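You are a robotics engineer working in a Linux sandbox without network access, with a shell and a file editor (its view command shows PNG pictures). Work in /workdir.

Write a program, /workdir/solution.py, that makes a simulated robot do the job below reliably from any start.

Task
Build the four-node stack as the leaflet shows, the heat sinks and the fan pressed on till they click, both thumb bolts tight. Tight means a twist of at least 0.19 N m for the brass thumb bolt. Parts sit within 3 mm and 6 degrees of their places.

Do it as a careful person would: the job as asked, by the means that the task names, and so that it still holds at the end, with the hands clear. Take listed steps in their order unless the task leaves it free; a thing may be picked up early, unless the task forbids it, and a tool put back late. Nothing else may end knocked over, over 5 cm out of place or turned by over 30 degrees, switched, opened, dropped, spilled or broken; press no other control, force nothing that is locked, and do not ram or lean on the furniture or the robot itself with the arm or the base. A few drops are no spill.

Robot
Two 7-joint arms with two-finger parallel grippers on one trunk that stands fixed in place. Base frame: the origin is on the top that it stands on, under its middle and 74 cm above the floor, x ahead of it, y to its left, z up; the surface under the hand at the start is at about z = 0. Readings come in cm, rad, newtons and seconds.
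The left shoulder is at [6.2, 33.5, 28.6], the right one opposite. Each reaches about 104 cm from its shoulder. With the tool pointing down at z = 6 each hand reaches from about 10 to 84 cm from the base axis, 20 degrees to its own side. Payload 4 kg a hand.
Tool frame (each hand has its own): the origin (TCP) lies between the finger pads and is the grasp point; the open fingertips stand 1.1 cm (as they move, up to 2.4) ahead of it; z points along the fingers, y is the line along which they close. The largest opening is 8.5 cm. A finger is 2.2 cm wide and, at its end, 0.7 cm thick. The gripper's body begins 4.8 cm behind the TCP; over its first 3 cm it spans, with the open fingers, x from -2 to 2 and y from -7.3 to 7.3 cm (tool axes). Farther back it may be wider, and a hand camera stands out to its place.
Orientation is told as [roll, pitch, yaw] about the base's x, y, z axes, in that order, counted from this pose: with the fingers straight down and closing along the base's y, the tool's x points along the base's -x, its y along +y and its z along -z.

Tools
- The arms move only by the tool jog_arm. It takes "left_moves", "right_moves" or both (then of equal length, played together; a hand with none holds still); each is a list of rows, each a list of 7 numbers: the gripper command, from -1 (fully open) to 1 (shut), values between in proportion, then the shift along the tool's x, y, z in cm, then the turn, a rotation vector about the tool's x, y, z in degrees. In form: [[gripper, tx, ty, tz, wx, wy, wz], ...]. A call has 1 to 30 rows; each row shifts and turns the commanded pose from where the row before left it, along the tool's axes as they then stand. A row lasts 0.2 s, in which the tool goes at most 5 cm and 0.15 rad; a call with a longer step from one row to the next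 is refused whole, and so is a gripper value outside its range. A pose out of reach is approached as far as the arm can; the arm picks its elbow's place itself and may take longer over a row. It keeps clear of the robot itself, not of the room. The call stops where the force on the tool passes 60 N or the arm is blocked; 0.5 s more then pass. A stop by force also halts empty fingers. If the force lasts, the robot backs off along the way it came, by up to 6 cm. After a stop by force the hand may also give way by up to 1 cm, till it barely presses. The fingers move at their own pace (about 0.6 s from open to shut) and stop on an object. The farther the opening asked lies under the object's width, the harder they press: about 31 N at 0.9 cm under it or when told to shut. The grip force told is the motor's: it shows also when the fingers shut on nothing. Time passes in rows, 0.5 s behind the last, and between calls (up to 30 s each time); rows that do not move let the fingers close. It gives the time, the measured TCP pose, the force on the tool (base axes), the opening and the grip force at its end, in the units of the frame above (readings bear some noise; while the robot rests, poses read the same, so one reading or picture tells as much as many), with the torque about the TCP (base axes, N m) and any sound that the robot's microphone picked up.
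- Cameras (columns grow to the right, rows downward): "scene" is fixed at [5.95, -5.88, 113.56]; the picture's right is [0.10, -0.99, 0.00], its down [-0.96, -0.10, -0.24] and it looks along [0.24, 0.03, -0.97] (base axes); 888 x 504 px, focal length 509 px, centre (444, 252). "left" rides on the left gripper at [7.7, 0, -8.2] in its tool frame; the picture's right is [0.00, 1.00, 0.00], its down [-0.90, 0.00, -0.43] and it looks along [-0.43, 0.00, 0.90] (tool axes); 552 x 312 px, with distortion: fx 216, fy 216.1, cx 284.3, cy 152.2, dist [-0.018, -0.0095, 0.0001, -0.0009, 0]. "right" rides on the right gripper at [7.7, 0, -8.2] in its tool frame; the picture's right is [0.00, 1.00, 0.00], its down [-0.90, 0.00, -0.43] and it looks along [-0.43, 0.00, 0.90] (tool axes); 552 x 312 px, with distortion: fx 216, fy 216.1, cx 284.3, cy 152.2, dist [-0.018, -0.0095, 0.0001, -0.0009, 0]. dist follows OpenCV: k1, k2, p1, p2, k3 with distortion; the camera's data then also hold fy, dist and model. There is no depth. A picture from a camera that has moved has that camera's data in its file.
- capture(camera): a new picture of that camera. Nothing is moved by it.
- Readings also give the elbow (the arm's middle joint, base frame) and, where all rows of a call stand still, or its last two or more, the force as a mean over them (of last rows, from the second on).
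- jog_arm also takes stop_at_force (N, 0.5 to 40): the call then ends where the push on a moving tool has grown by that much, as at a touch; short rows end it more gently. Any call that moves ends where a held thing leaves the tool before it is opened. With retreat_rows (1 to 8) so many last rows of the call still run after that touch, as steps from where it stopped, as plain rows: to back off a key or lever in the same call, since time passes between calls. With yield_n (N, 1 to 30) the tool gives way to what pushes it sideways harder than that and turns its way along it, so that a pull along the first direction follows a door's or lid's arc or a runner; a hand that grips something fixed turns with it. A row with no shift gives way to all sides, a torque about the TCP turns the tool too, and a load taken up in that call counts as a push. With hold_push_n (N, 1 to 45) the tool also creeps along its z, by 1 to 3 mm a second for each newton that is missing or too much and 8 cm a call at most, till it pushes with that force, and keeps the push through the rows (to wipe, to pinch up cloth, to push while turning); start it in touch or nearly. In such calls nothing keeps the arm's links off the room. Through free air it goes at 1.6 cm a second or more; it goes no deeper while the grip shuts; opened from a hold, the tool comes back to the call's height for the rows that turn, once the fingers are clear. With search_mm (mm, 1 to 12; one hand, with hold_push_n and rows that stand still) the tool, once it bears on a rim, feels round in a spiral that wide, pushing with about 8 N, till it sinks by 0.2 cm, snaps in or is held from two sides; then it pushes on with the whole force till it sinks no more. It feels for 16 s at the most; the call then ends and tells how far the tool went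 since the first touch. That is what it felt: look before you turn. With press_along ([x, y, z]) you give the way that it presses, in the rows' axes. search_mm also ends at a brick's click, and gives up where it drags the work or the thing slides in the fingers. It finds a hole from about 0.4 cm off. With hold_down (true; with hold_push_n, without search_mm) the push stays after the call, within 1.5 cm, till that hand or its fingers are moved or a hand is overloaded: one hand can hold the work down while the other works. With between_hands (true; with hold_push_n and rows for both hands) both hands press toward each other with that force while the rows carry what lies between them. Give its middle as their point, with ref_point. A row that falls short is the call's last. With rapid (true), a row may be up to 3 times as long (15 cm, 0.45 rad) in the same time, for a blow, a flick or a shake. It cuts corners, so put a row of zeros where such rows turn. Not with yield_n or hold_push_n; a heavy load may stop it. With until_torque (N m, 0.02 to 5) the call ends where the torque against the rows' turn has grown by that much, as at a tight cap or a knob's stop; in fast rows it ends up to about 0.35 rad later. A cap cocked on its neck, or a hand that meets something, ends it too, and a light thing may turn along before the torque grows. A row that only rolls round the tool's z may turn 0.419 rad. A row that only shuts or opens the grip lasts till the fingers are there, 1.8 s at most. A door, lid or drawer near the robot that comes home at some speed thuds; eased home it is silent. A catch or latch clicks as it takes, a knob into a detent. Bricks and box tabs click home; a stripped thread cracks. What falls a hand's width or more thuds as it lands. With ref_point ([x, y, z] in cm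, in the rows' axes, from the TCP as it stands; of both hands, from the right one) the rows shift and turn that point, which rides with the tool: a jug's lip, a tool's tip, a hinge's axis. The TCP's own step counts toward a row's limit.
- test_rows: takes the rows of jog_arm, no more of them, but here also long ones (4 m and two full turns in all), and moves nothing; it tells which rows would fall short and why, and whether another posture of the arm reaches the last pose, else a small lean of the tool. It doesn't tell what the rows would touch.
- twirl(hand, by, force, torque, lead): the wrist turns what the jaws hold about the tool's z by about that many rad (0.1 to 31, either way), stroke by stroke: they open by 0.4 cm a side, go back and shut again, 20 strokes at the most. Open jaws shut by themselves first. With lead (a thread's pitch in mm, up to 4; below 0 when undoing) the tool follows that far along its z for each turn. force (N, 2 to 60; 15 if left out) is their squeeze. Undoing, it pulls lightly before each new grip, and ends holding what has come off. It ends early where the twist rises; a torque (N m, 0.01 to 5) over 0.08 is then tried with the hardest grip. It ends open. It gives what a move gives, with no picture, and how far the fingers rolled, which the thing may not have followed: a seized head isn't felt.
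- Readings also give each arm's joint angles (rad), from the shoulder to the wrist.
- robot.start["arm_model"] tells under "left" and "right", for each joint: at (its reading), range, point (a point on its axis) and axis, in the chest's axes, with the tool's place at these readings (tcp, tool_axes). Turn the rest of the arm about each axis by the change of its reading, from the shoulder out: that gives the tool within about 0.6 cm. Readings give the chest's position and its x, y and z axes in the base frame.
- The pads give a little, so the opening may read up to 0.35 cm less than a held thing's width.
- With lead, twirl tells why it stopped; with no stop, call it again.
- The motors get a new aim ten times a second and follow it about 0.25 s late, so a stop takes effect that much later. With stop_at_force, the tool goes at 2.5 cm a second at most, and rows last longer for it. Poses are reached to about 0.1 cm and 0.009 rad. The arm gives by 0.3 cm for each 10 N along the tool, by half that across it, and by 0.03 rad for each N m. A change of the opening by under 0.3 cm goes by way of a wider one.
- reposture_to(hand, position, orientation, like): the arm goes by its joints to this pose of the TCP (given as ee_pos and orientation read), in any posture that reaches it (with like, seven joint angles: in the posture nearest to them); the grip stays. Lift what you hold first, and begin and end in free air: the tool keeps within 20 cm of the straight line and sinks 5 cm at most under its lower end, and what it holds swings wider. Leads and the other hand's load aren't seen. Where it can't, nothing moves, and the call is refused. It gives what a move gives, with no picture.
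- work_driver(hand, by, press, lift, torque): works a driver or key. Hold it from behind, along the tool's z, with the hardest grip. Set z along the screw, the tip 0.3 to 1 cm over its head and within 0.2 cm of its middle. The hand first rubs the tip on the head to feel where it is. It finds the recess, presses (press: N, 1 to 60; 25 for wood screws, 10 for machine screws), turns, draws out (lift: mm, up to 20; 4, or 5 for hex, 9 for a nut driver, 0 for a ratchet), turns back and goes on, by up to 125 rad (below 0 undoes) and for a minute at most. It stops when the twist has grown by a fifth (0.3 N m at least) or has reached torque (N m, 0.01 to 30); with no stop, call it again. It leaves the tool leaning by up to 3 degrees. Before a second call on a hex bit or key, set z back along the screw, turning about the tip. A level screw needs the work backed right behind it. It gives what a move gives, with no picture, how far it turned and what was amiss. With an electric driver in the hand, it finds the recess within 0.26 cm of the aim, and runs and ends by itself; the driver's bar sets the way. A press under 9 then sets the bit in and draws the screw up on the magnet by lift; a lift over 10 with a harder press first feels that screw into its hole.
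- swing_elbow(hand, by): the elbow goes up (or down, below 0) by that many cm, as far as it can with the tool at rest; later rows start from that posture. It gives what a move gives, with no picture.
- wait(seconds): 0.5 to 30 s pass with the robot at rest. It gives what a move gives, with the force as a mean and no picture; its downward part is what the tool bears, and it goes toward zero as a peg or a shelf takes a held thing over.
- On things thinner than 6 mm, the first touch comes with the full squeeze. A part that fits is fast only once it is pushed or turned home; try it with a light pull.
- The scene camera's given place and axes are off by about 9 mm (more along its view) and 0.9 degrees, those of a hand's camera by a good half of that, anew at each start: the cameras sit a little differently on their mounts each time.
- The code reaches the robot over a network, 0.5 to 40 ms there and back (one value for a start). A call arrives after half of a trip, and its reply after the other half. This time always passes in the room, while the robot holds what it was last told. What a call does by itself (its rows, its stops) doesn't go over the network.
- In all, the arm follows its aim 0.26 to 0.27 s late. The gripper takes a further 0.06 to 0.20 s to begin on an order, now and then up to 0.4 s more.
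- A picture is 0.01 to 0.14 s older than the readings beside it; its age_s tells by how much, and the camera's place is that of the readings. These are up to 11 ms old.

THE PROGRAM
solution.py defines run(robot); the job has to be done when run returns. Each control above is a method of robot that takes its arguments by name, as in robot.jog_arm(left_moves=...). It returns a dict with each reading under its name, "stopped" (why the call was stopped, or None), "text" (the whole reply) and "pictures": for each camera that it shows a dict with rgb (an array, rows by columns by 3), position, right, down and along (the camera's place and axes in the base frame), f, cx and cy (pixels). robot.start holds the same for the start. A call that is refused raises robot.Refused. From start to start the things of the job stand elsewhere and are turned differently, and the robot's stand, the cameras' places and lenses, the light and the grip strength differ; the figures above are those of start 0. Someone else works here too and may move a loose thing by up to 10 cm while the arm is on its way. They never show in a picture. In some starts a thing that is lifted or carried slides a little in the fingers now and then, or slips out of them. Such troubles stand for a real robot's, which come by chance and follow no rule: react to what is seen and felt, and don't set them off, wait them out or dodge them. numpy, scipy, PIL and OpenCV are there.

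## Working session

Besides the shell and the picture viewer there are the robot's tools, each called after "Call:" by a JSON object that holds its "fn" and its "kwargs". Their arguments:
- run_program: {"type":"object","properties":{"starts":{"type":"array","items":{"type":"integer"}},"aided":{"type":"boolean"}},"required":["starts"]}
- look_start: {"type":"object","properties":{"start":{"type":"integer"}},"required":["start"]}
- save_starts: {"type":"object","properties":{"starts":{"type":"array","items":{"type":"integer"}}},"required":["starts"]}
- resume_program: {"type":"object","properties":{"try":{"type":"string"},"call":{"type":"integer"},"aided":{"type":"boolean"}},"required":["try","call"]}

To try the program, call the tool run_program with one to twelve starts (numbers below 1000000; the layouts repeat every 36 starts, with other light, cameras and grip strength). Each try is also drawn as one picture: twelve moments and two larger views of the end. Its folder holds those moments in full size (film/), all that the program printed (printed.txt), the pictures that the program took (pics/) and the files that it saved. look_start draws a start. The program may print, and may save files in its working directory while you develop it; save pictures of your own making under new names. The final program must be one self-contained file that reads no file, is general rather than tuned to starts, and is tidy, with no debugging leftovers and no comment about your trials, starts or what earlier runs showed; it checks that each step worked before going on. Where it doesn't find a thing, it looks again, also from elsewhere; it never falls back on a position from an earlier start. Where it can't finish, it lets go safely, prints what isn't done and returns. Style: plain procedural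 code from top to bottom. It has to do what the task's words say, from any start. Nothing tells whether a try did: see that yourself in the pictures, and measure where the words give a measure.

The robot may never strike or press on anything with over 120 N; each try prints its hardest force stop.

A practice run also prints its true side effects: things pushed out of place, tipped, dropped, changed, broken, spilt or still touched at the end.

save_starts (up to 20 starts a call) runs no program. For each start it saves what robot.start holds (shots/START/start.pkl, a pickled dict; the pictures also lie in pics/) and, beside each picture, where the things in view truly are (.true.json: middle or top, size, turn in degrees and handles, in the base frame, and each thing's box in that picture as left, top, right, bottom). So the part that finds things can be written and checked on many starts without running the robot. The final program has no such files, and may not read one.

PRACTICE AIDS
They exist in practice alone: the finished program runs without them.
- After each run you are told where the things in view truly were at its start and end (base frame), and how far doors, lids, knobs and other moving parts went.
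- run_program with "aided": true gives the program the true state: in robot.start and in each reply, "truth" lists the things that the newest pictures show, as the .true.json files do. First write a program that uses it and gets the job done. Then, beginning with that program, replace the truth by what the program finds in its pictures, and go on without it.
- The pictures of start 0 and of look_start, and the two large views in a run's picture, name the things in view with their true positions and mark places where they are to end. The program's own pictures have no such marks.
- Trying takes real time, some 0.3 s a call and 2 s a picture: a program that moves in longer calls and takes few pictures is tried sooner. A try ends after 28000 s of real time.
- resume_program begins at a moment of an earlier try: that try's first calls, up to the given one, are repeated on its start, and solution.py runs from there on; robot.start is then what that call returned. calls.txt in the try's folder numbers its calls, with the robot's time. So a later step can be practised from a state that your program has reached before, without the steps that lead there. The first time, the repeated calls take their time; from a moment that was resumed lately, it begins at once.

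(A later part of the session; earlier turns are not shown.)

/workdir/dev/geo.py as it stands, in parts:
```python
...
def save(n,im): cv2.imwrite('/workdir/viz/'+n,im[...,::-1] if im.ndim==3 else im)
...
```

Call:
{"fn": "run_program", "kwargs": {"starts": [393,395,396,398,401,404,406,411,415,417,422,425]}}

```text
start 393: the program ran to its end; ended at 1321 s after 645 calls; force stops 0; side effects: none; picture: runs/040_start393/film.png
truly, at the start (base frame, cm): stack base middle [29.8, -41.4, 1.0], turned -93.0 degrees; blue deck middle [37.8, -7.4, 1.7], turned -87.0 degrees; node board middle [44.6, -50.0, 2.1], turned 106.0 degrees; silver drive middle [48.5, -16.3, 1.1], turned 101.0 degrees; green deck middle [21.2, -26.2, 1.7], turned -93.0 degrees; node board middle [25.8, -69.7, 2.4], turned -90.0 degrees; silver drive middle [12.7, -40.2, 1.1], turned 1.0 degrees; yellow deck middle [17.9, -11.1, 1.7], turned 5.0 degrees; node board middle [22.5, -57.9, 2.4], turned -15.0 degrees; silver drive middle [5.4, -64.7, 1.1], turned -29.0 degrees; red deck middle [40.3, -24.2, 1.7], turned -91.0 degrees; node board middle [41.2, -73.3, 2.3], turned 155.0 degrees; silver drive middle [46.2, -61.4, 1.6], turned -1.0 degrees; white roof middle [44.3, -38.8, 0.6], turned -97.0 degrees; black heat sink middle [63.6, -68.4, 0.7], turned -76.0 degrees; black heat sink middle [46.2, -73.3, 0.7], turned -177.0 degrees
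truly, at the end (base frame, cm): stack base middle [29.7, -41.4, 1.0], turned -94.0 degrees; blue deck middle [29.7, -41.4, 3.1], turned -94.0 degrees; node board middle [28.0, -41.3, 8.6], turned -94.0 degrees; green deck middle [29.6, -41.4, 5.9], turned -94.0 degrees; node board middle [27.9, -41.3, 5.8], turned -94.0 degrees; silver drive middle [33.5, -41.6, 11.2], turned 86.0 degrees; yellow deck middle [29.6, -41.4, 8.7], turned -94.0 degrees; node board middle [27.9, -41.2, 11.4], turned -94.0 degrees; red deck middle [29.6, -41.3, 11.5], turned -94.0 degrees; node board middle [28.0, -41.3, 3.0], turned -94.0 degrees; silver drive middle [33.5, -41.7, 5.6], turned -95.0 degrees; white roof middle [29.6, -41.3, 13.1], turned -94.0 degrees; black heat sink middle [28.1, -40.0, 3.2], turned 86.0 degrees; roof fan middle [29.6, -41.3, 13.9], turned -94.0 degrees; brass thumb bolt middle [34.5, -36.5, 8.1], turned -126.0 degrees; brass thumb bolt middle [24.9, -46.4, 8.1], turned -136.0 degrees
The stack is built and both bolts are tight.

start 395: the program ran to its end; ended at 1747 s after 847 calls; force stops 0; side effects: none; picture: runs/040_start395/film.png
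truly, at the start (base frame, cm): stack base middle [23.2, -22.5, 1.0], turned 174.0 degrees; blue deck middle [39.9, 12.5, 1.7], turned -167.0 degrees; node board middle [21.5, -35.6, 2.6], turned 85.0 degrees; silver drive middle [45.1, -30.2, 1.6], turned 2.0 degrees; green deck middle [18.5, -2.5, 1.7], turned 30.0 degrees; node board middle [20.0, -49.5, 1.7], turned 137.0 degrees; silver drive middle [45.3, -34.2, 1.6], turned 2.0 degrees; yellow deck middle [11.9, 14.3, 1.7], turned 5.0 degrees; node board middle [30.1, -37.4, 2.4], turned -75.0 degrees; silver drive middle [42.4, -58.5, 1.1], turned -20.0 degrees; red deck middle [43.5, -3.9, 1.7], turned -91.0 degrees; node board middle [38.6, -23.1, 1.7], turned 118.0 degrees; silver drive middle [66.7, -49.3, 1.1], turned 43.0 degrees; white roof middle [43.7, -18.7, 0.6], turned -84.0 degrees; black heat sink middle [61.4, -59.1, 0.7], turned -104.0 degrees; black heat sink middle [43.6, -52.8, 0.7], turned 57.0 degrees
truly, at the end (base frame, cm): stack base middle [23.1, -22.5, 1.0], turned 174.0 degrees; blue deck middle [23.2, -22.4, 3.1], turned 174.0 degrees; node board middle [23.4, -20.7, 11.4], turned 174.0 degrees; green deck middle [23.2, -22.4, 5.9], turned 174.0 degrees; node board middle [23.4, -20.7, 8.6], turned 174.0 degrees; yellow deck middle [23.2, -22.4, 8.7], turned 174.0 degrees; red deck middle [23.2, -22.4, 11.5], turned 174.0 degrees; white roof middle [23.2, -22.4, 13.1], turned 174.0 degrees; roof fan middle [23.2, -22.4, 13.9], turned 174.0 degrees; brass thumb bolt middle [18.4, -17.5, 8.1], turned 166.0 degrees; brass thumb bolt middle [27.9, -27.5, 8.1], turned 165.0 degrees
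The stack is built and both bolts are tight.

start 396: the program ran to its end; ended at 1312 s after 640 calls; force stops 0; side effects: none; picture: runs/040_start396/film.png
truly, at the start (base frame, cm): stack base middle [25.5, -1.1, 1.0], turned -4.0 degrees; blue deck middle [41.5, 30.1, 1.7], turned -88.0 degrees; node board middle [16.6, -17.8, 0.8], turned -35.0 degrees; silver drive middle [34.0, 11.9, 1.1], turned 71.0 degrees; green deck middle [16.3, 16.6, 1.7], turned -101.0 degrees; node board middle [22.5, -35.2, 2.2], turned 114.0 degrees; silver drive middle [40.6, -19.6, 1.1], turned -90.0 degrees; yellow deck middle [26.4, 31.4, 1.7], turned -90.0 degrees; node board middle [34.3, -39.3, 0.8], turned -12.0 degrees; silver drive middle [47.7, -18.6, 1.6], turned 3.0 degrees; red deck middle [45.6, 14.6, 1.7], turned 179.0 degrees; node board middle [31.5, -19.3, 2.4], turned -37.0 degrees; silver drive middle [46.1, -35.3, 1.1], turned -102.0 degrees; white roof middle [43.9, 1.0, 0.6], turned -94.0 degrees; black heat sink middle [11.0, -26.9, 0.7], turned -96.0 degrees; black heat sink middle [59.8, -28.7, 0.7], turned 47.0 degrees
truly, at the end (base frame, cm): stack base middle [25.6, -1.1, 1.0], turned -4.0 degrees; blue deck middle [25.6, -1.1, 3.1], turned -4.0 degrees; green deck middle [25.6, -1.1, 5.9], turned -4.0 degrees; node board middle [25.6, -2.8, 11.4], turned -5.0 degrees; yellow deck middle [25.6, -1.1, 8.7], turned -4.0 degrees; red deck middle [25.6, -1.1, 11.5], turned -4.0 degrees; white roof middle [25.6, -1.1, 13.1], turned -4.0 degrees; black heat sink middle [24.3, -2.7, 11.6], turned 176.0 degrees; roof fan middle [25.6, -1.1, 13.9], turned -4.0 degrees; brass thumb bolt middle [20.6, 3.6, 8.1], turned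 -44.0 degrees; brass thumb bolt middle [30.5, -5.9, 8.1], turned -55.0 degrees
The stack is built and both bolts are tight.

start 398: the program ran to its end; ended at 1364 s after 663 calls; force stops 0; side effects: none; picture: runs/040_start398/film.png
truly, at the start (base frame, cm): stack base middle [20.9, -45.0, 1.0], turned -104.0 degrees; blue deck middle [34.5, -12.2, 1.7], turned -90.0 degrees; node board middle [18.1, -64.4, 2.4], turned -89.0 degrees; silver drive middle [32.5, -48.0, 1.1], turned 91.0 degrees; green deck middle [23.6, -28.7, 1.7], turned -89.0 degrees; node board middle [19.5, -81.5, 1.8], turned 87.0 degrees; silver drive middle [64.7, -76.5, 1.1], turned -124.0 degrees; yellow deck middle [7.2, -13.3, 1.7], turned -28.0 degrees; node board middle [30.9, -61.9, 2.4], turned 77.0 degrees; silver drive middle [36.4, -87.2, 1.1], turned -3.0 degrees; red deck middle [38.0, -30.5, 1.7], turned -89.0 degrees; node board middle [37.4, -79.2, 2.3], turned 136.0 degrees; silver drive middle [41.3, -64.1, 1.6], turned -176.0 degrees; white roof middle [40.1, -46.2, 0.6], turned -93.0 degrees; black heat sink middle [26.8, -86.0, 0.7], turned 36.0 degrees; black heat sink middle [41.0, -79.0, 0.7], turned -146.0 degrees
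truly, at the end (base frame, cm): stack base middle [20.9, -45.0, 1.0], turned -104.0 degrees; blue deck middle [20.9, -45.0, 3.1], turned -104.0 degrees; node board middle [19.3, -44.6, 3.0], turned -104.0 degrees; silver drive middle [24.8, -45.8, 5.6], turned -104.0 degrees; green deck middle [20.9, -44.9, 5.9], turned -103.0 degrees; node board middle [19.3, -44.5, 5.8], turned -103.0 degrees; yellow deck middle [20.9, -44.9, 8.7], turned -104.0 degrees; node board middle [19.3, -44.5, 8.6], turned -104.0 degrees; red deck middle [20.9, -44.9, 11.5], turned -104.0 degrees; node board middle [19.3, -44.6, 11.4], turned -104.0 degrees; white roof middle [20.9, -44.9, 13.1], turned -104.0 degrees; black heat sink middle [19.6, -43.3, 11.6], turned 76.0 degrees; black heat sink middle [19.6, -43.3, 6.0], turned 77.0 degrees; black heat sink middle [19.6, -43.4, 3.2], turned 77.0 degrees; roof fan middle [20.9, -44.9, 13.9], turned -103.0 degrees; brass thumb bolt middle [26.5, -40.9, 8.1], turned -113.0 degrees
The stack is built and both bolts are tight.

start 401: the program ran to its end; ended at 1339 s after 652 calls; force stops 0; side effects: none; picture: runs/040_start401/film.png
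truly, at the start (base frame, cm): stack base middle [23.6, -0.9, 1.0], turned 45.0 degrees; blue deck middle [43.0, 31.3, 1.7], turned -88.0 degrees; node board middle [20.5, -38.0, 0.8], turned 153.0 degrees; silver drive middle [46.2, -10.5, 1.6], turned 0.0 degrees; green deck middle [26.1, 17.2, 1.7], turned -101.0 degrees; node board middle [15.9, -18.7, 0.8], turned 70.0 degrees; silver drive middle [46.2, -14.5, 1.6], turned 0.0 degrees; yellow deck middle [25.7, 31.8, 1.7], turned -91.0 degrees; node board middle [39.8, 3.0, 1.7], turned -146.0 degrees; silver drive middle [46.2, -18.5, 1.6], turned 0.0 degrees; red deck middle [40.6, 16.7, 1.7], turned -87.0 degrees; node board middle [28.2, -25.6, 2.2], turned -179.0 degrees; silver drive middle [46.2, -22.5, 1.6], turned 0.0 degrees; white roof middle [44.9, -0.4, 0.6], turned -99.0 degrees; black heat sink middle [30.6, -39.5, 0.7], turned 135.0 degrees; black heat sink middle [46.8, -41.2, 0.7], turned 167.0 degrees
truly, at the end (base frame, cm): stack base middle [23.5, -1.0, 1.0], turned 45.0 degrees; blue deck middle [23.5, -1.0, 3.1], turned 45.0 degrees; node board middle [24.6, -2.2, 11.4], turned 45.0 degrees; green deck middle [23.5, -1.0, 5.9], turned 45.0 degrees; yellow deck middle [23.5, -1.0, 8.7], turned 45.0 degrees; red deck middle [23.5, -1.0, 11.5], turned 45.0 degrees; white roof middle [23.4, -1.0, 13.1], turned 45.0 degrees; black heat sink middle [23.8, -3.1, 11.6], turned -135.0 degrees; roof fan middle [23.4, -1.0, 13.9], turned -45.0 degrees; brass thumb bolt middle [16.7, -1.6, 8.1], turned 42.0 degrees; brass thumb bolt middle [30.4, -0.4, 8.1], turned 45.0 degrees
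The stack is built and both bolts are tight.

start 404: the program ran to its end; ended at 1482 s after 717 calls; force stops 0; side effects: none; picture: runs/040_start404/film.png
truly, at the start (base frame, cm): stack base middle [29.9, -0.1, 1.0], turned -84.0 degrees; blue deck middle [44.3, 30.7, 1.7], turned -92.0 degrees; node board middle [17.3, 0.6, 0.8], turned -100.0 degrees; silver drive middle [45.5, -11.4, 1.6], turned 4.0 degrees; green deck middle [12.1, 15.0, 1.7], turned -57.0 degrees; node board middle [17.4, -27.8, 2.3], turned 105.0 degrees; silver drive middle [45.8, -15.4, 1.6], turned 4.0 degrees; yellow deck middle [28.8, 22.7, 1.7], turned -98.0 degrees; node board middle [45.3, -0.3, 1.9], turned -160.0 degrees; silver drive middle [28.6, -38.5, 1.1], turned -139.0 degrees; red deck middle [42.3, 15.4, 1.7], turned -88.0 degrees; node board middle [44.6, -36.9, 0.8], turned -152.0 degrees; silver drive middle [46.3, -23.3, 1.6], turned 4.0 degrees; white roof middle [44.7, 0.5, 0.6], turned -92.0 degrees; black heat sink middle [16.2, -23.2, 0.7], turned -173.0 degrees; black heat sink middle [50.0, -29.5, 0.7], turned 37.0 degrees
truly, at the end (base frame, cm): stack base middle [29.9, -0.2, 1.0], turned -83.0 degrees; blue deck middle [29.9, -0.2, 3.1], turned -83.0 degrees; green deck middle [29.9, -0.2, 5.9], turned -83.0 degrees; node board middle [28.3, -0.5, 11.4], turned -83.0 degrees; yellow deck middle [29.9, -0.2, 8.7], turned -83.0 degrees; red deck middle [29.9, -0.2, 11.5], turned -83.0 degrees; white roof middle [29.9, -0.2, 13.1], turned -83.0 degrees; black heat sink middle [28.1, 0.8, 11.6], turned 98.0 degrees; roof fan middle [29.9, -0.2, 13.9], turned -173.0 degrees; brass thumb bolt middle [33.7, 5.6, 8.1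], turned -105.0 degrees; brass thumb bolt middle [26.1, -5.9, 8.1], turned -95.0 degrees
The stack is built and both bolts are tight.

start 406: the program ran to its end; ended at 1379 s after 714 calls; force stops 0; side effects: none; picture: runs/040_start406/film.png
truly, at the start (base frame, cm): stack base middle [25.6, -28.7, 1.0], turned -86.0 degrees; blue deck middle [40.3, 2.2, 1.7], turned -80.0 degrees; node board middle [13.5, -42.5, 2.0], turned -162.0 degrees; silver drive middle [46.3, -39.2, 1.6], turned 10.0 degrees; green deck middle [25.3, -12.9, 1.7], turned -94.0 degrees; node board middle [19.4, -55.9, 2.6], turned 31.0 degrees; silver drive middle [46.9, -43.1, 1.6], turned 10.0 degrees; yellow deck middle [13.8, 3.8, 1.7], turned -115.0 degrees; node board middle [27.7, -45.8, 2.4], turned 11.0 degrees; silver drive middle [47.6, -47.1, 1.6], turned 10.0 degrees; red deck middle [44.0, -13.2, 1.7], turned -91.0 degrees; node board middle [44.1, -64.8, 1.5], turned 126.0 degrees; silver drive middle [33.6, -69.5, 1.1], turned -12.0 degrees; white roof middle [44.3, -28.4, 0.6], turned -13.0 degrees; black heat sink middle [38.0, -63.2, 0.7], turned -152.0 degrees; black heat sink middle [46.5, -61.3, 0.7], turned -148.0 degrees
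truly, at the end (base frame, cm): stack base middle [27.9, -28.8, 1.0], turned -90.0 degrees; blue deck middle [27.9, -28.8, 3.1], turned -90.0 degrees; node board middle [26.2, -28.8, 3.0], turned -90.0 degrees; green deck middle [27.9, -28.8, 5.9], turned -90.0 degrees; node board middle [26.3, -28.8, 8.6], turned -90.0 degrees; yellow deck middle [27.9, -28.8, 8.7], turned -90.0 degrees; node board middle [26.3, -28.8, 5.8], turned -90.0 degrees; red deck middle [27.9, -28.8, 11.5], turned -90.0 degrees; node board middle [26.3, -28.8, 11.4], turned -90.0 degrees; white roof middle [27.9, -28.8, 13.1], turned -90.0 degrees; roof fan middle [27.9, -28.8, 13.9], turned 0.0 degrees; brass thumb bolt middle [32.3, -23.5, 8.1], turned -112.0 degrees; brass thumb bolt middle [23.4, -34.1, 8.1], turned -104.0 degrees
The stack is built and both bolts are tight.

start 411: the program ran to its end; ended at 1455 s after 730 calls; force stops 0; side effects: none; picture: runs/040_start411/film.png
truly, at the start (base frame, cm): stack base middle [30.8, -38.4, 1.0], turned -89.0 degrees; blue deck middle [40.5, -8.2, 1.7], turned -95.0 degrees; node board middle [30.6, -54.5, 2.6], turned -121.0 degrees; silver drive middle [53.3, -81.3, 1.1], turned 51.0 degrees; green deck middle [29.1, -22.9, 1.7], turned -92.0 degrees; node board middle [15.7, -48.2, 0.8], turned -40.0 degrees; silver drive middle [47.4, -53.5, 1.6], turned 4.0 degrees; yellow deck middle [18.4, -5.8, 1.7], turned -83.0 degrees; node board middle [42.5, -39.3, 1.9], turned -89.0 degrees; silver drive middle [49.6, -71.8, 1.1], turned -106.0 degrees; red deck middle [41.7, -23.2, 1.7], turned -88.0 degrees; node board middle [30.9, -78.2, 1.2], turned 57.0 degrees; silver drive middle [12.7,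 -69.2, 1.1], turned 71.0 degrees; white roof middle [44.7, -39.5, 0.6], turned -92.0 degrees; black heat sink middle [36.2, -80.2, 0.7], turned -73.0 degrees; black heat sink middle [13.9, -81.0, 0.7], turned -180.0 degrees
truly, at the end (base frame, cm): stack base middle [30.7, -38.4, 1.0], turned -90.0 degrees; blue deck middle [30.7, -38.4, 3.1], turned -90.0 degrees; node board middle [29.0, -38.3, 11.4], turned -90.0 degrees; silver drive middle [34.6, -38.2, 11.2], turned 90.0 degrees; green deck middle [30.7, -38.3, 5.9], turned -90.0 degrees; yellow deck middle [30.7, -38.3, 8.7], turned -90.0 degrees; red deck middle [30.7, -38.3, 11.5], turned -90.0 degrees; node board middle [29.0, -38.3, 8.6], turned -89.0 degrees; white roof middle [30.7, -38.3, 13.1], turned -90.0 degrees; roof fan middle [30.7, -38.3, 13.9], turned 0.0 degrees; brass thumb bolt middle [35.2, -33.1, 8.1], turned 164.0 degrees; brass thumb bolt middle [26.3, -43.7, 8.1], turned -133.0 degrees
The stack is built and both bolts are tight.

start 415: the program ran to its end; ended at 1503 s after 763 calls; force stops 0; side effects: none; picture: runs/040_start415/film.png
truly, at the start (base frame, cm): stack base middle [20.4, -45.0, 1.0], turned -73.0 degrees; blue deck middle [31.1, -12.4, 1.7], turned -87.0 degrees; node board middle [17.3, -75.9, 2.4], turned 9.0 degrees; silver drive middle [41.2, -55.5, 1.6], turned 0.0 degrees; green deck middle [21.8, -28.5, 1.7], turned -92.0 degrees; node board middle [39.5, -75.2, 0.8], turned -27.0 degrees; silver drive middle [41.2, -59.5, 1.6], turned 0.0 degrees; yellow deck middle [2.2, -15.8, 1.7], turned -5.0 degrees; node board middle [6.6, -73.3, 2.2], turned -125.0 degrees; silver drive middle [59.1, -76.0, 1.1], turned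 -112.0 degrees; red deck middle [42.4, -26.7, 1.7], turned -91.0 degrees; node board middle [40.2, -43.8, 1.9], turned 102.0 degrees; silver drive middle [41.2, -67.5, 1.6], turned 0.0 degrees; white roof middle [38.6, -42.8, 0.6], turned -63.0 degrees; black heat sink middle [26.6, -86.3, 0.7], turned 39.0 degrees; black heat sink middle [55.5, -84.2, 0.7], turned -163.0 degrees
truly, at the end (base frame, cm): stack base middle [20.5, -45.1, 1.0], turned -72.0 degrees; blue deck middle [20.5, -45.1, 3.1], turned -72.0 degrees; node board middle [18.9, -45.7, 3.0], turned -72.0 degrees; green deck middle [20.5, -45.0, 5.9], turned -72.0 degrees; node board middle [18.9, -45.6, 11.4], turned -72.0 degrees; silver drive middle [24.3, -43.9, 5.6], turned -72.0 degrees; yellow deck middle [20.5, -45.0, 8.7], turned -72.0 degrees; node board middle [19.0, -45.6, 8.6], turned -72.0 degrees; red deck middle [20.5, -45.0, 11.5], turned -72.0 degrees; node board middle [18.9, -45.6, 5.8], turned -72.0 degrees; white roof middle [20.5, -45.0, 13.1], turned -72.0 degrees; black heat sink middle [18.6, -44.5, 3.2], turned 108.0 degrees; black heat sink middle [18.6, -44.4, 11.6], turned 108.0 degrees; roof fan middle [20.5, -45.0, 13.9], turned -162.0 degrees; brass thumb bolt middle [23.1, -38.8, 8.1], turned -78.0 degrees; brass thumb bolt middle [17.8, -51.5, 8.1], turned -92.0 degrees
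The stack is built and both bolts are tight.

start 417: the program ran to its end; ended at 1531 s after 750 calls; force stops 0; side effects: none; picture: runs/040_start417/film.png
truly, at the start (base frame, cm): stack base middle [24.5, -18.6, 1.0], turned -94.0 degrees; blue deck middle [35.5, 11.6, 1.7], turned -88.0 degrees; node board middle [11.6, -49.1, 0.8], turned 27.0 degrees; silver drive middle [41.9, -29.3, 1.6], turned -1.0 degrees; green deck middle [18.7, -2.6, 1.7], turned -89.0 degrees; node board middle [18.2, -60.0, 0.8], turned 23.0 degrees; silver drive middle [61.9, -43.7, 1.1], turned 163.0 degrees; yellow deck middle [17.2, 12.2, 1.7], turned -93.0 degrees; node board middle [23.8, -33.7, 2.4], turned -23.0 degrees; silver drive middle [41.7, -37.3, 1.6], turned -1.0 degrees; red deck middle [39.6, -4.9, 1.7], turned 84.0 degrees; node board middle [11.9, -19.4, 0.8], turned 71.0 degrees; silver drive middle [63.8, -49.8, 1.1], turned -137.0 degrees; white roof middle [39.4, -19.8, 0.6], turned -5.0 degrees; black heat sink middle [39.2, -62.7, 0.7], turned 151.0 degrees; black heat sink middle [54.8, -49.8, 0.7], turned 44.0 degrees
truly, at the end (base frame, cm): stack base middle [24.5, -18.7, 1.0], turned -94.0 degrees; blue deck middle [24.5, -18.7, 3.1], turned -94.0 degrees; green deck middle [24.6, -18.7, 5.9], turned -94.0 degrees; node board middle [22.9, -18.6, 11.4], turned -94.0 degrees; yellow deck middle [24.6, -18.7, 8.7], turned -94.0 degrees; red deck middle [24.6, -18.7, 11.5], turned -94.0 degrees; white roof middle [24.6, -18.7, 13.1], turned -95.0 degrees; black heat sink middle [22.9, -17.4, 11.6], turned 86.0 degrees; roof fan middle [24.6, -18.7, 13.9], turned 176.0 degrees; brass thumb bolt middle [29.3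, -13.8, 8.1], turned -107.0 degrees; brass thumb bolt middle [19.7, -23.6, 8.1], turned -100.0 degrees
The stack is built and both bolts are tight.

start 422: the program ran to its end; ended at 1358 s after 666 calls; force stops 0; side effects: none; picture: runs/040_start422/film.png
truly, at the start (base frame, cm): stack base middle [22.6, -8.1, 1.0], turned 88.0 degrees; blue deck middle [44.2, 25.4, 1.7], turned -64.0 degrees; node board middle [17.6, -37.5, 0.8], turned 76.0 degrees; silver drive middle [44.7, -13.9, 1.6], turned 6.0 degrees; green deck middle [16.9, 9.4, 1.7], turned 127.0 degrees; node board middle [30.2, -26.8, 2.2], turned -6.0 degrees; silver drive middle [62.0, -30.6, 1.1], turned 171.0 degrees; yellow deck middle [26.6, 28.0, 1.7], turned -94.0 degrees; node board middle [39.1, -4.7, 1.9], turned -89.0 degrees; silver drive middle [69.6, -34.5, 1.1], turned -70.0 degrees; red deck middle [40.6, 9.3, 1.7], turned 166.0 degrees; node board middle [44.0, -39.7, 0.8], turned 105.0 degrees; silver drive middle [45.9, -25.8, 1.6], turned 6.0 degrees; white roof middle [44.1, -4.6, 0.6], turned -179.0 degrees; black heat sink middle [30.9, -43.2, 0.7], turned -81.0 degrees; black heat sink middle [62.8, -37.5, 0.7], turned -54.0 degrees
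truly, at the end (base frame, cm): stack base middle [22.6, -8.1, 1.0], turned 88.0 degrees; blue deck middle [22.6, -8.1, 3.1], turned 88.0 degrees; node board middle [24.2, -8.1, 11.4], turned 88.0 degrees; green deck middle [22.6, -8.1, 5.9], turned 88.0 degrees; yellow deck middle [22.6, -8.1, 8.7], turned 88.0 degrees; red deck middle [22.5, -8.1, 11.5], turned 88.0 degrees; white roof middle [22.6, -8.1, 13.1], turned 88.0 degrees; roof fan middle [22.6, -8.1, 13.9], turned 178.0 degrees; brass thumb bolt middle [18.0, -13.2, 8.1], turned 102.0 degrees; brass thumb bolt middle [27.3, -3.0, 8.1], turned 106.0 degrees
The stack is built and both bolts are tight.

start 425: the program ran to its end; ended at 1445 s after 695 calls; force stops 0; side effects: none; picture: runs/040_start425/film.png
truly, at the start (base frame, cm): stack base middle [28.7, -6.0, 1.0], turned -90.0 degrees; blue deck middle [45.2, 27.2, 1.7], turned -94.0 degrees; node board middle [28.3, -43.0, 2.3], turned -73.0 degrees; silver drive middle [15.5, -10.7, 1.1], turned -26.0 degrees; green deck middle [27.1, 10.0, 1.7], turned -9.0 degrees; node board middle [19.0, -37.3, 2.8], turned -74.0 degrees; silver drive middle [44.7, -12.9, 1.1], turned -1.0 degrees; yellow deck middle [17.6, 26.2, 1.7], turned -87.0 degrees; node board middle [32.3, -18.8, 1.9], turned -3.0 degrees; silver drive middle [46.2, -23.5, 1.6], turned 0.0 degrees; red deck middle [40.9, 10.3, 1.7], turned -88.0 degrees; node board middle [44.7, -30.4, 2.1], turned 56.0 degrees; silver drive middle [44.5, -41.3, 1.1], turned 64.0 degrees; white roof middle [44.7, -4.5, 0.6], turned -92.0 degrees; black heat sink middle [38.0, -45.3, 0.7], turned -166.0 degrees; black heat sink middle [61.1, -40.9, 0.7], turned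 -175.0 degrees
truly, at the end (base frame, cm): stack base middle [28.7, -6.0, 1.0], turned -90.0 degrees; blue deck middle [28.7, -5.9, 3.1], turned -90.0 degrees; node board middle [27.1, -6.0, 8.6], turned -90.0 degrees; green deck middle [28.7, -5.9, 5.9], turned -90.0 degrees; node board middle [27.0, -6.0, 11.4], turned -90.0 degrees; yellow deck middle [28.7, -5.9, 8.7], turned -90.0 degrees; node board middle [27.1, -6.0, 5.8], turned -90.0 degrees; red deck middle [28.7, -5.9, 11.5], turned -90.0 degrees; node board middle [27.0, -6.0, 3.0], turned -90.0 degrees; white roof middle [28.7, -5.9, 13.1], turned -90.0 degrees; black heat sink middle [27.0, -4.7, 11.6], turned 91.0 degrees; roof fan middle [28.7, -5.9, 13.9], turned -90.0 degrees; brass thumb bolt middle [33.1, -0.7, 8.1], turned -103.0 degrees; brass thumb bolt middle [24.3, -11.3, 8.1], turned -101.0 degrees
The stack is built and both bolts are tight.
```

View /workdir/runs/040_start398/film.png

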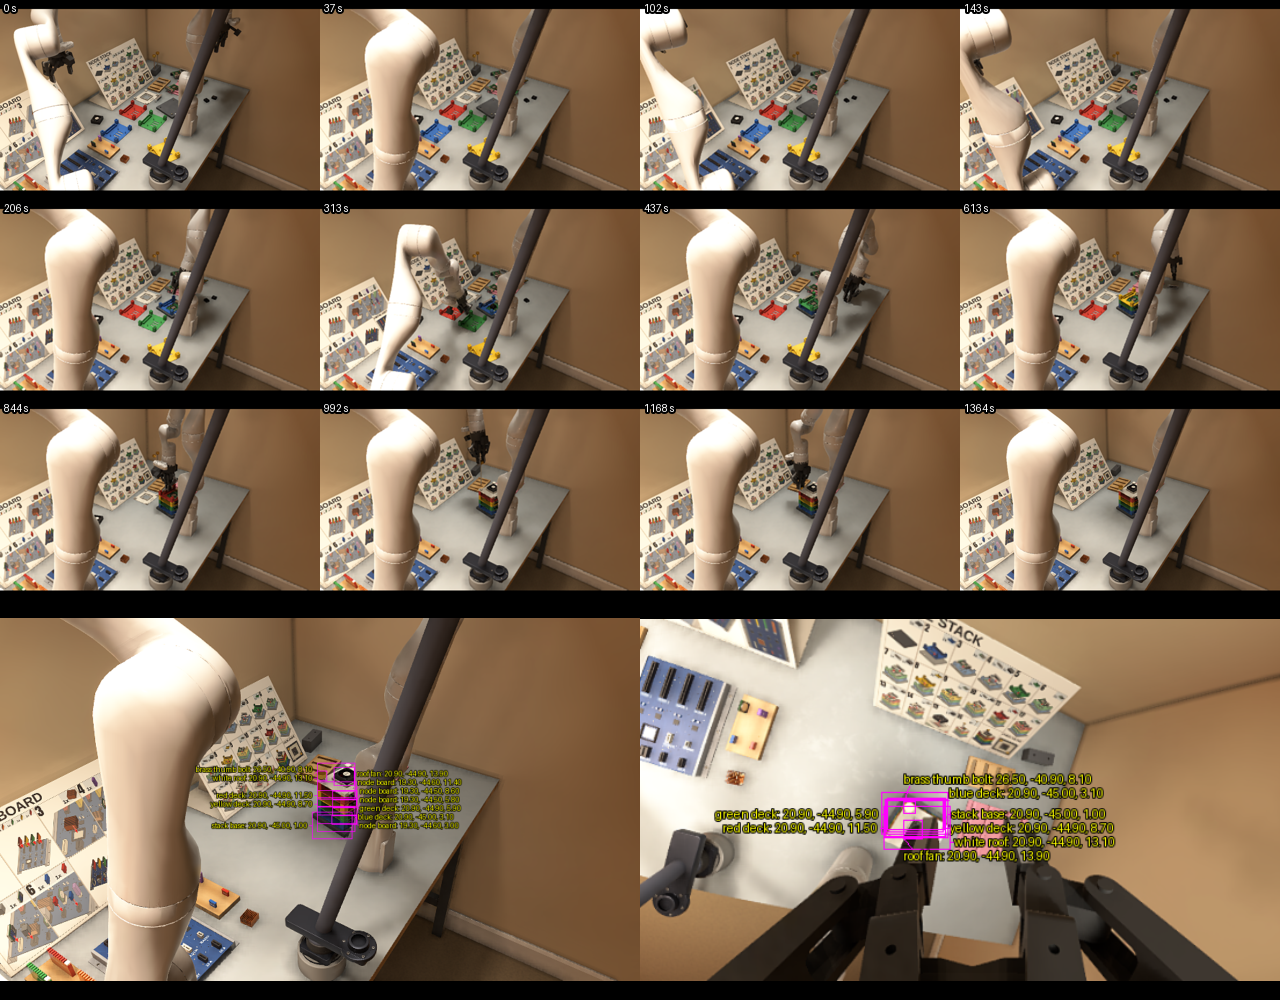

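```bash
cd /workdir && for d in runs/040_*; do echo "== $d: $(cat $d/printed.txt | tr '\n' '|')"; done; ls runs/040_start398 runs/040_start398/film; ls runs/040_start398/pics | tail -8; tail -25 runs/040_start398/calls.txt | cut -c1-260
```

```text
== runs/040_start393: The stack is built and both bolts are tight.|
== runs/040_start395: The stack is built and both bolts are tight.|
== runs/040_start396: The stack is built and both bolts are tight.|
== runs/040_start398: The stack is built and both bolts are tight.|
== runs/040_start401: The stack is built and both bolts are tight.|
== runs/040_start404: The stack is built and both bolts are tight.|
== runs/040_start406: The stack is built and both bolts are tight.|
== runs/040_start411: The stack is built and both bolts are tight.|
== runs/040_start415: The stack is built and both bolts are tight.|
== runs/040_start417: The stack is built and both bolts are tight.|
== runs/040_start422: The stack is built and both bolts are tight.|
== runs/040_start425: The stack is built and both bolts are tight.|
runs/040_start398:
calls.txt
film
film.png
pics
printed.txt
solution.py

runs/040_start398/film:
00_0s.png
01_37s.png
02_102s.png
03_143s.png
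04_206s.png
05_313s.png
06_437s.png
07_613s.png
08_844s.png
09_992s.png
10_1168s.png
11_1364s.png
583_right.json
583_right.png
647_right.json
647_right.png
652_right.json
652_right.png
716_right.json
716_right.png
639 1312.3 s jog_arm
640 1313.7 s jog_arm
641 1318.1 s jog_arm
642 1319.4 s jog_arm
643 1324.0 s jog_arm
644 1325.1 s jog_arm
645 1329.4 s jog_arm
646 1330.8 s jog_arm
647 1335.1 s jog_arm
648 1336.8 s jog_arm
649 1339.3 s jog_arm
650 1340.8 s jog_arm
651 1342.7 s jog_arm
652 1343.6 s jog_arm
653 1350.3 s jog_arm
654 1351.5 s jog_arm
655 1352.8 s jog_arm
656 1354.3 s jog_arm
657 1355.3 s jog_arm
658 1356.3 s jog_arm
659 1357.0 s jog_arm
660 1358.5 s jog_arm
661 1359.5 s wait
662 1359.6 s capture
663 1363.7 s reposture_to
```

```bash
cd /workdir && python - <<'E'
import glob,os
from PIL import Image,ImageDraw
ds=sorted(glob.glob('runs/040_*'))
W,H=552,312
sheet=Image.new('RGB',(W*3,H*4))
for i,d in enumerate(ds):
    p=sorted(glob.glob(d+'/pics/*.png'),key=lambda s:int(os.path.basename(s).split('_')[0]))[-1]
    im=Image.open(p).convert('RGB').resize((W,H))
    ImageDraw.Draw(im).text((4,4),d[-3:]+' '+os.path.basename(p),fill=(255,0,0))
    sheet.paste(im,(W*(i%3),H*(i//3)))
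sheet.save('/tmp/last40.png')
E
grep -n "^def " src/*.py | tail -30
```

```text
src/60_plan.py:298:def plan_push(thing, lengths, onward):
src/60_plan.py:333:def plan_nudge(holder, thing):
src/60_plan.py:341:def plan_strokes(hole, others):
src/60_plan.py:357:def stroke_cost(base):
src/60_plan.py:364:def plan_parts(things, kind):
src/60_plan.py:376:def next_plans(kind):
src/70_handle.py:9:def screens_for(*things):
src/70_handle.py:13:def let_go(hand):
src/70_handle.py:26:def approach(plan):
src/70_handle.py:49:def push(plan):
src/70_handle.py:62:def pick_up(plan):
src/70_handle.py:85:def check_load(hand, view):
src/70_handle.py:101:def check_plate(view):
src/70_handle.py:113:def measured_seat(kind, plate_pose, view):
src/70_handle.py:124:def set_down(hand, tool, start, force):
src/70_handle.py:132:def spiral(tool, number, stretch):
src/70_handle.py:138:def insert(hand, goal):
src/70_handle.py:158:def insert_bolt(hand, goal):
src/70_handle.py:172:def sits_well(hand, thing, goal):
src/70_handle.py:184:def seat_load(plan):
src/70_handle.py:203:def set_aside(hand, goals=()):
src/70_handle.py:224:def carry_out(plan):
src/70_handle.py:238:def attempt(plan):
src/70_handle.py:254:def install(kind):
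src/80_job.py:9:def make_room():
src/80_job.py:27:def turn_down(hand, start, angle):
src/80_job.py:50:def knob_offset(bolt, hole, view):
src/80_job.py:59:def tighten(bolt):
src/80_job.py:90:def build(undone):
src/80_job.py:113:def run(robot):
```

View /tmp/last40.png

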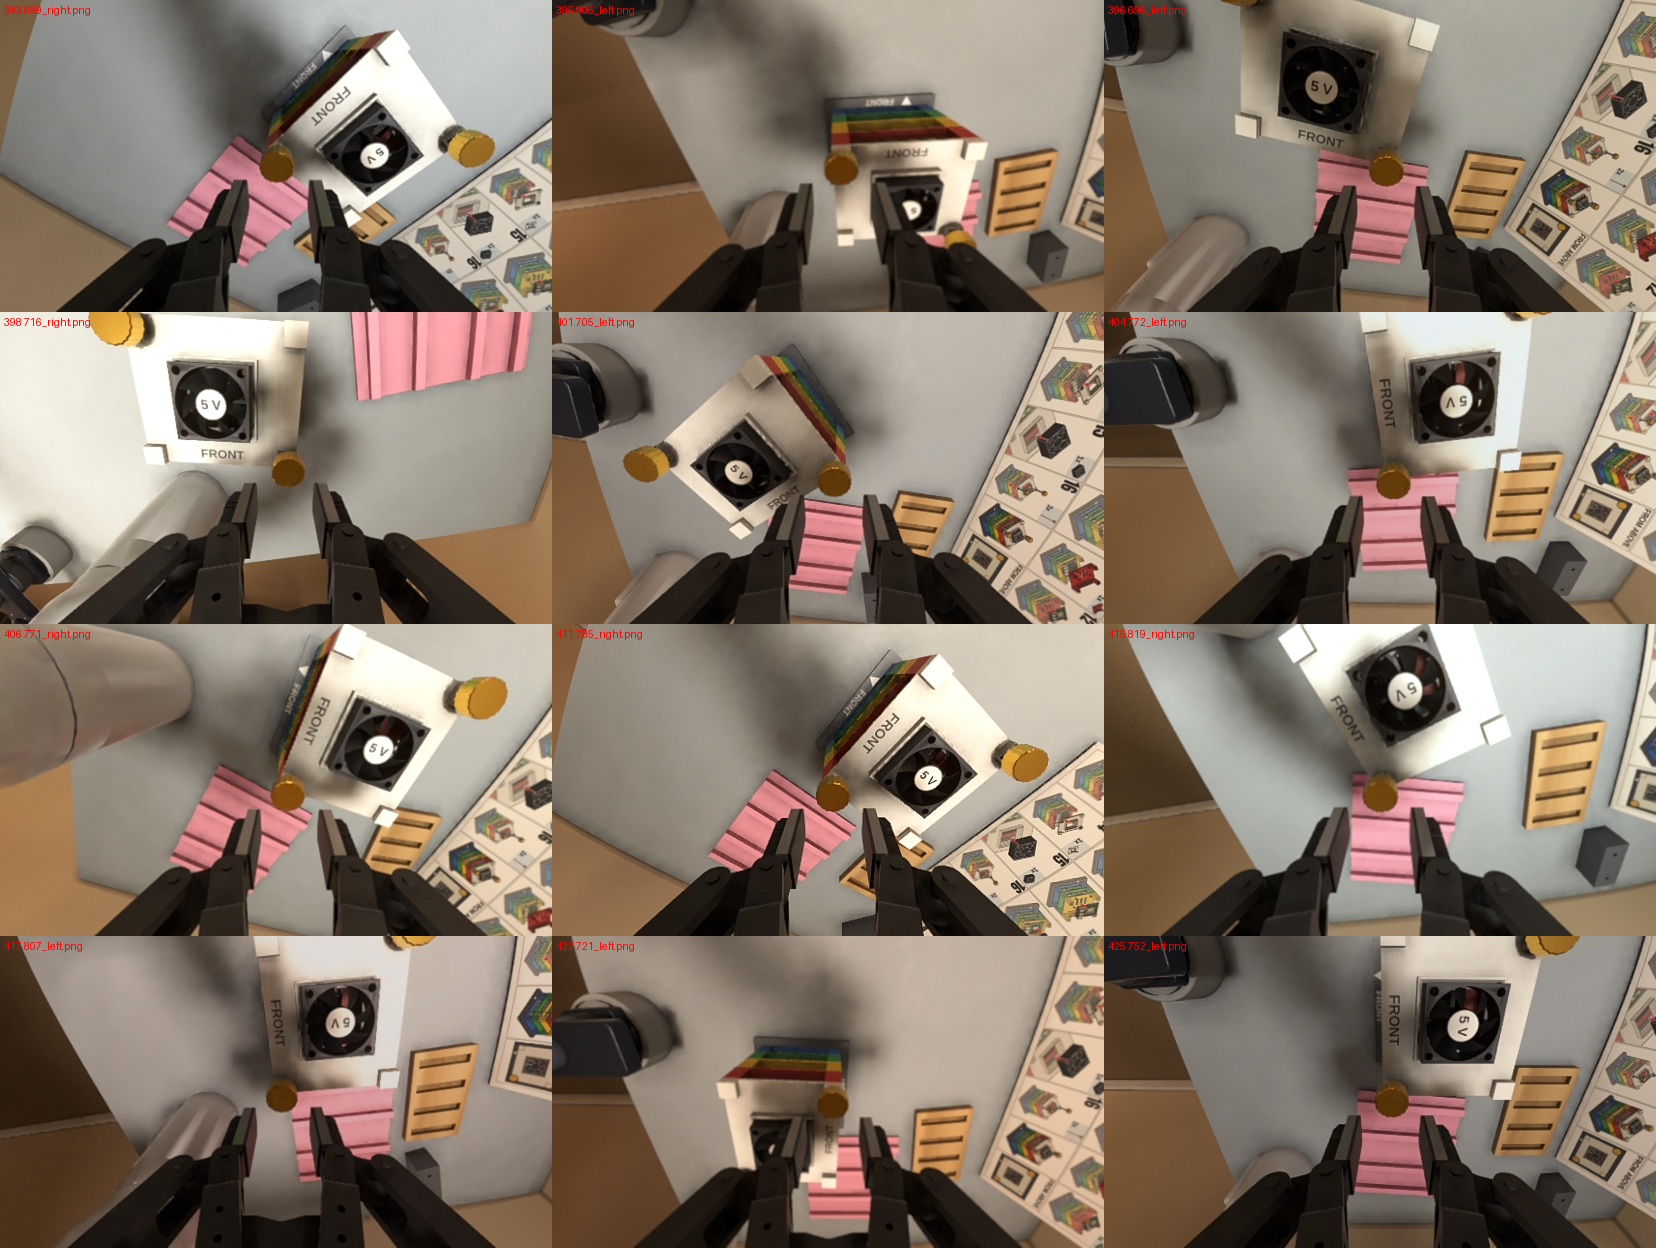

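```bash
cd /workdir && cat src/80_job.py && sed -n 120,290p src/70_handle.py
```

```text
# ---------------------------------------------------------------- the bolts

RUNNING_TORQUE = 0.1
FINAL_TORQUES = (0.3, 0.27, 0.245, 0.225, 0.21)   # N m, less each time the knob slips; the task asks for at least 0.19


def make_room():
    """Shoves the bare base, as little as will do, from a place where no hand could turn one of the bolts."""
    first = STACK[0]["pose"]
    for _ in range(6):
        cost = stroke_cost(STACK[0])
        LOG("ROOM", cost, distance(STACK[0]["pose"], first))  #DEV
        if cost < 14:
            return
        plan = cheapest(plan_push(STACK[0], (1, 1.6, 2.4, 3.2, 4.2),
                                  lambda base: stroke_cost(base) + 10 * max(distance(base["pose"], first) - 4.2, 0)))
        LOG("ROOM", plan["cost"], plan.get("stroke"))  #DEV
        if "thing" not in plan or plan["cost"] >= cost:
            return
        if not push(plan):
            MISSES.append(plan["tool"])
        find_stack()


def turn_down(hand, start, angle):
    """Turns a knob stroke by stroke, held lightly while it runs free; tells whether it twice bore a final torque."""
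    turned, firm, holds, slips = 0.0, False, 0, 0
    whole_thread = 360 * THREAD_LENGTH / THREAD_PITCH
    for _ in range(150):
        move_line(hand, start, 3.5)
        set_opening(hand, 0 if firm else KNOB_WIDTH - 0.4)
        stroke, pace, torque = (40, 0.6, FINAL_TORQUES[min(slips, 4)]) if firm else (angle, 3.5, RUNNING_TORQUE)
        move_line(hand, start @ turn(2, stroke) @ shift(0, 0, THREAD_PITCH * stroke / 360), pace, until_torque=torque)
        resisted = stopped_by("torque")
        turned += np.degrees(step_between(start, tool_pose(hand))[5])
        LOG("stroke", round(turned), firm, resisted, reading(hand, "ft_force"), reading(hand, "ft_torque")[2], reading(hand, "finger_force"))  #DEV
        start = shift(*np.clip(0.004 * reading(hand, "ft_force"), -0.03, 0.03) * [1, 1, 0]) @ start
        holds = holds + 1 if firm and resisted else 0
        slips = slips if resisted else (slips + 1) * firm
        firm = resisted or turned > 1.15 * whole_thread
        set_opening(hand, KNOB_WIDTH + 1.0)
        if holds == 2 or turned > 1.4 * whole_thread:
            break
    move_line(hand, start, 3.5)
    return holds == 2


def knob_offset(bolt, hole, view):
    """How far a bolt's knob is seen from where it sits when screwed home, as a shift."""
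    spread = np.array([0.05, 0.05, 0.15, 1e-5, 1e-5, 1e-5])
    fits = [fit("bolt", shift(0, 0, rise) @ hole, [view], screens_for(bolt), spread, rounds=(10, 1))
            for rise in (0, THREAD_LENGTH)]
    LOG("knob", *[((pose - hole)[:3, 3] * 10, round(score, 2)) for pose, score in fits])  #DEV
    return (max(fits, key=lambda entry: entry[1])[0] - hole)[:3, 3]


def tighten(bolt):
    """Screws a bolt that stands in its hole down to the final torque; tells whether it is then tight and home."""
    home = inverse(top_plate()["pose"]) @ shift(0, 0, -THREAD_LENGTH) @ bolt["pose"]
    for _ in range(3):
        plans = plan_strokes(top_plate()["pose"] @ home, standing(bolt))
        if not plans:
            return False
        plan = min(plans, key=lambda one: one["cost"] + np.sum(miss_costs(one["tool"])))
        hand = plan["hand"]
        LOG("TIGHTEN", hand, plan["angle"], plan["cost"], plan["posture"])  #DEV
        MISSES.append(plan["tool"])
        set_opening(hand, KNOB_WIDTH + 1.0)
        view = take_view(hand) if travel(hand, plan["posture"]) else None
        roof = check_plate(view) if view else None
        if roof is None:
            find_stack()
            continue
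        start = plan["tool"].copy()
        start[:2, 3] = (roof @ home)[:2, 3] + knob_offset(bolt, roof @ home, view)[:2]
        move_line(hand, lifted(start, 3.0))
        tight = move_line(hand, start, 0.5, stop_at_force=5) and turn_down(hand, start, plan["angle"])
        move_line(hand, lifted(start, 4.0), 1.0)
        view = take_view(hand)
        roof = check_plate(view)
        if tight and roof is not None and knob_offset(bolt, roof @ home, view)[2] < 0.6 * THREAD_LENGTH:
            return True
    return False


# ---------------------------------------------------------------- the job

def build(undone):
    """Works through the list of steps and strikes out each one that is done."""
    first_survey()
    for _ in range(2):
        if not of_kind("base"):
            search_bench("base")
    if not of_kind("base"):
        return
    STACK.extend(of_kind("base"))
    STACK[0]["seated"] = True
    for thing in standing(*STACK):
        if thing["kind"] in ORDER and not thing["sure"]:
            find_again(thing)
    make_room()
    for kind in ORDER:
        if not install(kind):
            return
        undone.remove(f"fit the {kind}")
    for bolt in [thing for thing in STACK if thing["kind"] == "bolt"]:
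        if tighten(bolt):
            undone.remove("tighten a bolt")


def run(robot):
    for collection in (STATE, ARMS, THINGS, STACK, MISSES):
        collection.clear()
    STATE.update(robot=robot, reply=robot.start, clicked=False)
    for hand in HANDS:
        learn_arm(hand)
    build_plate_models()
    build_part_models()
    build_fixture_models()
    build_grasps()
    undone = [f"fit the {kind}" for kind in ORDER] + ["tighten a bolt"] * 2
    try:
        build(undone)
    except (robot.Refused, ArithmeticError, LookupError, ValueError) as error:
        print("Could not go on:", repr(error))
        LOG("CRASH", __import__("traceback").format_exc())  #DEV
    for hand in sorted(HANDS, key=parked):
        if ARMS[hand]["load"]:
            set_aside(hand)
        park(hand)
    print("Not done: " + ", ".join(undone) if undone else "The stack is built and both bolts are tight.")
    LOG("RESULT", undone)  #DEV
        pose = fit("board", pose, [view], screens_for(support), RESTING / 4, rounds=(6, 1))[0]
    return pose @ offset


def set_down(hand, tool, start, force):
    """Lowers the load from `start` cm above a tool pose until it bears; tells how much too high it stays."""
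    if move_line(hand, lifted(tool, start), 1.0, stop_at_force=6):
        move_line(hand, lifted(tool, -0.5), 0.15, stop_at_force=force)
    LOG("down", (tool_pose(hand) - tool)[:3, 3] * 10)  #DEV
    return tool_pose(hand)[2, 3] - tool[2, 3]


def spiral(tool, number, stretch):
    """One of the level shifts of a tool that cover a growing oval, long in the way that a load can slide."""
    x, y = 0.06 * np.sqrt(number) * np.array([stretch * np.cos(2.4 * number), np.sin(2.4 * number)])
    return shift(*x * np.cross(tool[:3, 1], [0, 0, 1]) + y * tool[:3, 1] * [1, 1, 0]) @ tool


def insert(hand, goal):
    """Feels the load into its seat, trying all around the measured place; tells whether it went in."""
    load = ARMS[hand]["load"]
    tool, depth = goal @ inverse(load["in hand"]), SEAT_DEPTHS.get(load["kind"], 0.6)
    heights, STATE["clicked"] = [depth], False
    for number in range(11):
        heights.append(set_down(hand, spiral(tool, number, 1.3), max(heights) + 0.4, 4))
        sunk = heights[-1] < max(0.3 * depth, max(heights[1:]) - 0.85 * depth)
        if load["kind"] in CLICKING:
            if sunk and not STATE["clicked"]:
                move_line(hand, lifted(ARMS[hand]["aim"], -1), 0.1, stop_at_force=14)
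            sunk = STATE["clicked"]
        if load_lost(hand) or heights[-1] > depth + 1:
            break
        if sunk:
            return not move_line(hand, lifted(ARMS[hand]["aim"], -0.6), 0.1, stop_at_force=4)
        move_line(hand, lifted(ARMS[hand]["aim"], max(heights) + 0.3 - heights[-1]), 1.0)
    return False


def insert_bolt(hand, goal):
    """Feeds a bolt down its hole, feeling around wherever its tip meets a rim; tells whether it went to the bottom."""
    tool, height, number = goal @ inverse(ARMS[hand]["load"]["in hand"]), rise_of("bolt", goal) - 1.6, 0
    while number < 30 and not load_lost(hand):
        reached = set_down(hand, spiral(tool, number, 2.0), height + 0.4, 2.5)
        if reached < 0.3:
            return not load_lost(hand)
        if reached < height - 2.2:
            tool, height, number = spiral(tool, number, 2.0), reached, 0
        number += 1
        move_line(hand, lifted(ARMS[hand]["aim"], max(height - reached, 0) + 0.3), 1.0)
    return False


def sits_well(hand, thing, goal):
    """Whether the part that the hand has just let go of is seen in its seat, if need be from more sides."""
    views = [take_view(hand)]
    for more, spread in ((0, RESTING / 3), (2, LOOSE / 3)):
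        views += look_around(middle(thing["kind"], goal), more)
        pose, score = fit(thing["kind"], goal, views, screens_for(thing), spread, rounds=(10, 1))
        LOG("after", thing["kind"], round(score, 2), step_between(goal, pose) * [10, 10, 10, 57, 57, 57])  #DEV
        if score > (0.1 if more else 0.17) and same_pose(thing["kind"], pose, goal, 0.25, 4):
            return True
    return False


def seat_load(plan):
    """Carries the load to the stack, sets it in its seat and lets go; tells whether it sits there."""
    thing, hand, kind = plan["thing"], plan["hand"], plan["thing"]["kind"]
    for _ in range(2):
        if load_lost(hand) or not travel(hand, plan["arrival"]):
            return False
        view = take_view(hand)
        plate_pose = None if load_lost(hand) else check_plate(view)
        if plate_pose is None:
            return False
        check_load(hand, view)
        goal = measured_seat(kind, plate_pose, view)
        if insert_bolt(hand, goal) if kind == "bolt" else insert(hand, goal):
            let_go(hand)
            return kind in CLICKING or sits_well(hand, thing, goal)
        move_line(hand, lifted(ARMS[hand]["aim"], view["tool"][2, 3] - tool_pose(hand)[2, 3]), 0.5, stop_at_force=15)
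    return False


def set_aside(hand, goals=()):
    """Puts the load down at one of the goals or else on any free spot; failing that, on what is right below it."""
    load = ARMS[hand]["load"]
    for places in [goals] + [free_places(load, ways) for ways in attitudes(load["kind"])]:
        if load_lost(hand) or not len(places):
            continue
        tools, rise = places @ inverse(load["in hand"]), rise_of(load["kind"], places[0])
        costs, joints = grasp_costs(hand, tools, (load["width"], load["width"] + RELEASE_GAP), rise, standing())
        best = np.argmin(costs + 0.3 * abs(joints - reading(hand, "joint angles")).max(axis=1))
        if np.isfinite(costs[best]) and travel(hand, joints[best]):
            if rise > USUAL_RISE:
                insert_bolt(hand, places[best])
            else:
                set_down(hand, tools[best], 1.5, 3)
            break
    else:
        if not load_lost(hand):
            move_line(hand, shift(0, 0, 2.5 - tool_pose(hand)[2, 3]) @ ARMS[hand]["aim"], 0.5, stop_at_force=3)
    let_go(hand)


def carry_out(plan):
    """Pushes, moves or seats a thing as planned, and leaves the hand empty; tells whether that worked."""
    hand = plan["hand"]
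    if plan["job"] == "push":
        return push(plan)
    worked = pick_up(plan) and (plan["job"] == "detour" or seat_load(plan))
    if ARMS[hand]["load"]:
        seat_missed = not worked and not load_lost(hand)
        set_aside(hand, [plan["goal"]] * (plan["job"] == "detour"))
        if seat_missed:
            find_stack()
    return worked


def attempt(plan):
    """Carries out a plan and, unless the thing is then seated, finds out where it has got to."""
    thing, kind, place = plan["thing"], plan["thing"]["kind"], plan["thing"]["pose"]
    thing["sure"] = carry_out(plan)
    if not thing["sure"]:
        LOG("MISS")  #DEV
        MISSES.append(plan["tool"])
        thing["misses"] = thing.get("misses", 0) + 1
    if thing["sure"] and plan["job"] == "seat":
        thing.update(seated=True, pose=seat_pose(kind))
    elif not find_again(thing):
        search_bench(kind)
    if kind == "board" and place[2, 3] > 0.3 and distance(place, thing["pose"]) > 5:
        look_under(place)


def install(kind):
    """Puts the next part of a kind on the stack; tells whether it is there."""
    surveys, STATE["clicked"] = 0, False
    for number in range(1, 25):
        plan = cheapest(next_plans(kind))
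        if "thing" in plan: LOG("PLAN", kind, plan["job"] if plan["thing"]["sure"] else "look", plan["thing"]["kind"] * (plan["thing"]["kind"] != kind), plan["hand"], round(plan["cost"], 1), DESC(plan["thing"]["pose"]), "to " + DESC(plan["goal"]) if plan["job"] != "seat" else "", "SLANT" * bool(plan.get("slant")), "tool", DESC(inverse(plan["thing"]["pose"]) @ plan["tool"]), round(plan["opening"], 1), plan.get("stroke", ""))  #DEV
        if (plan["cost"] >= NO_WAY and surveys < 3) or number % 10 == 0:
            surveys += 1
            LOG("NOTE survey for", kind, plan["cost"])  #DEV
            search_bench(kind)
        elif "thing" not in plan:
            break
        elif plan["thing"]["sure"]:
            attempt(plan)
        else:
            find_again(plan["thing"])
        for thing in of_kind(kind):
            if same_pose(kind, thing["pose"], seat_pose(kind), 0.25, 4) and (STATE["clicked"] or kind not in CLICKING):
                thing.update(seated=True, pose=seat_pose(kind))
                STACK.append(thing)
                return True
    return False
```

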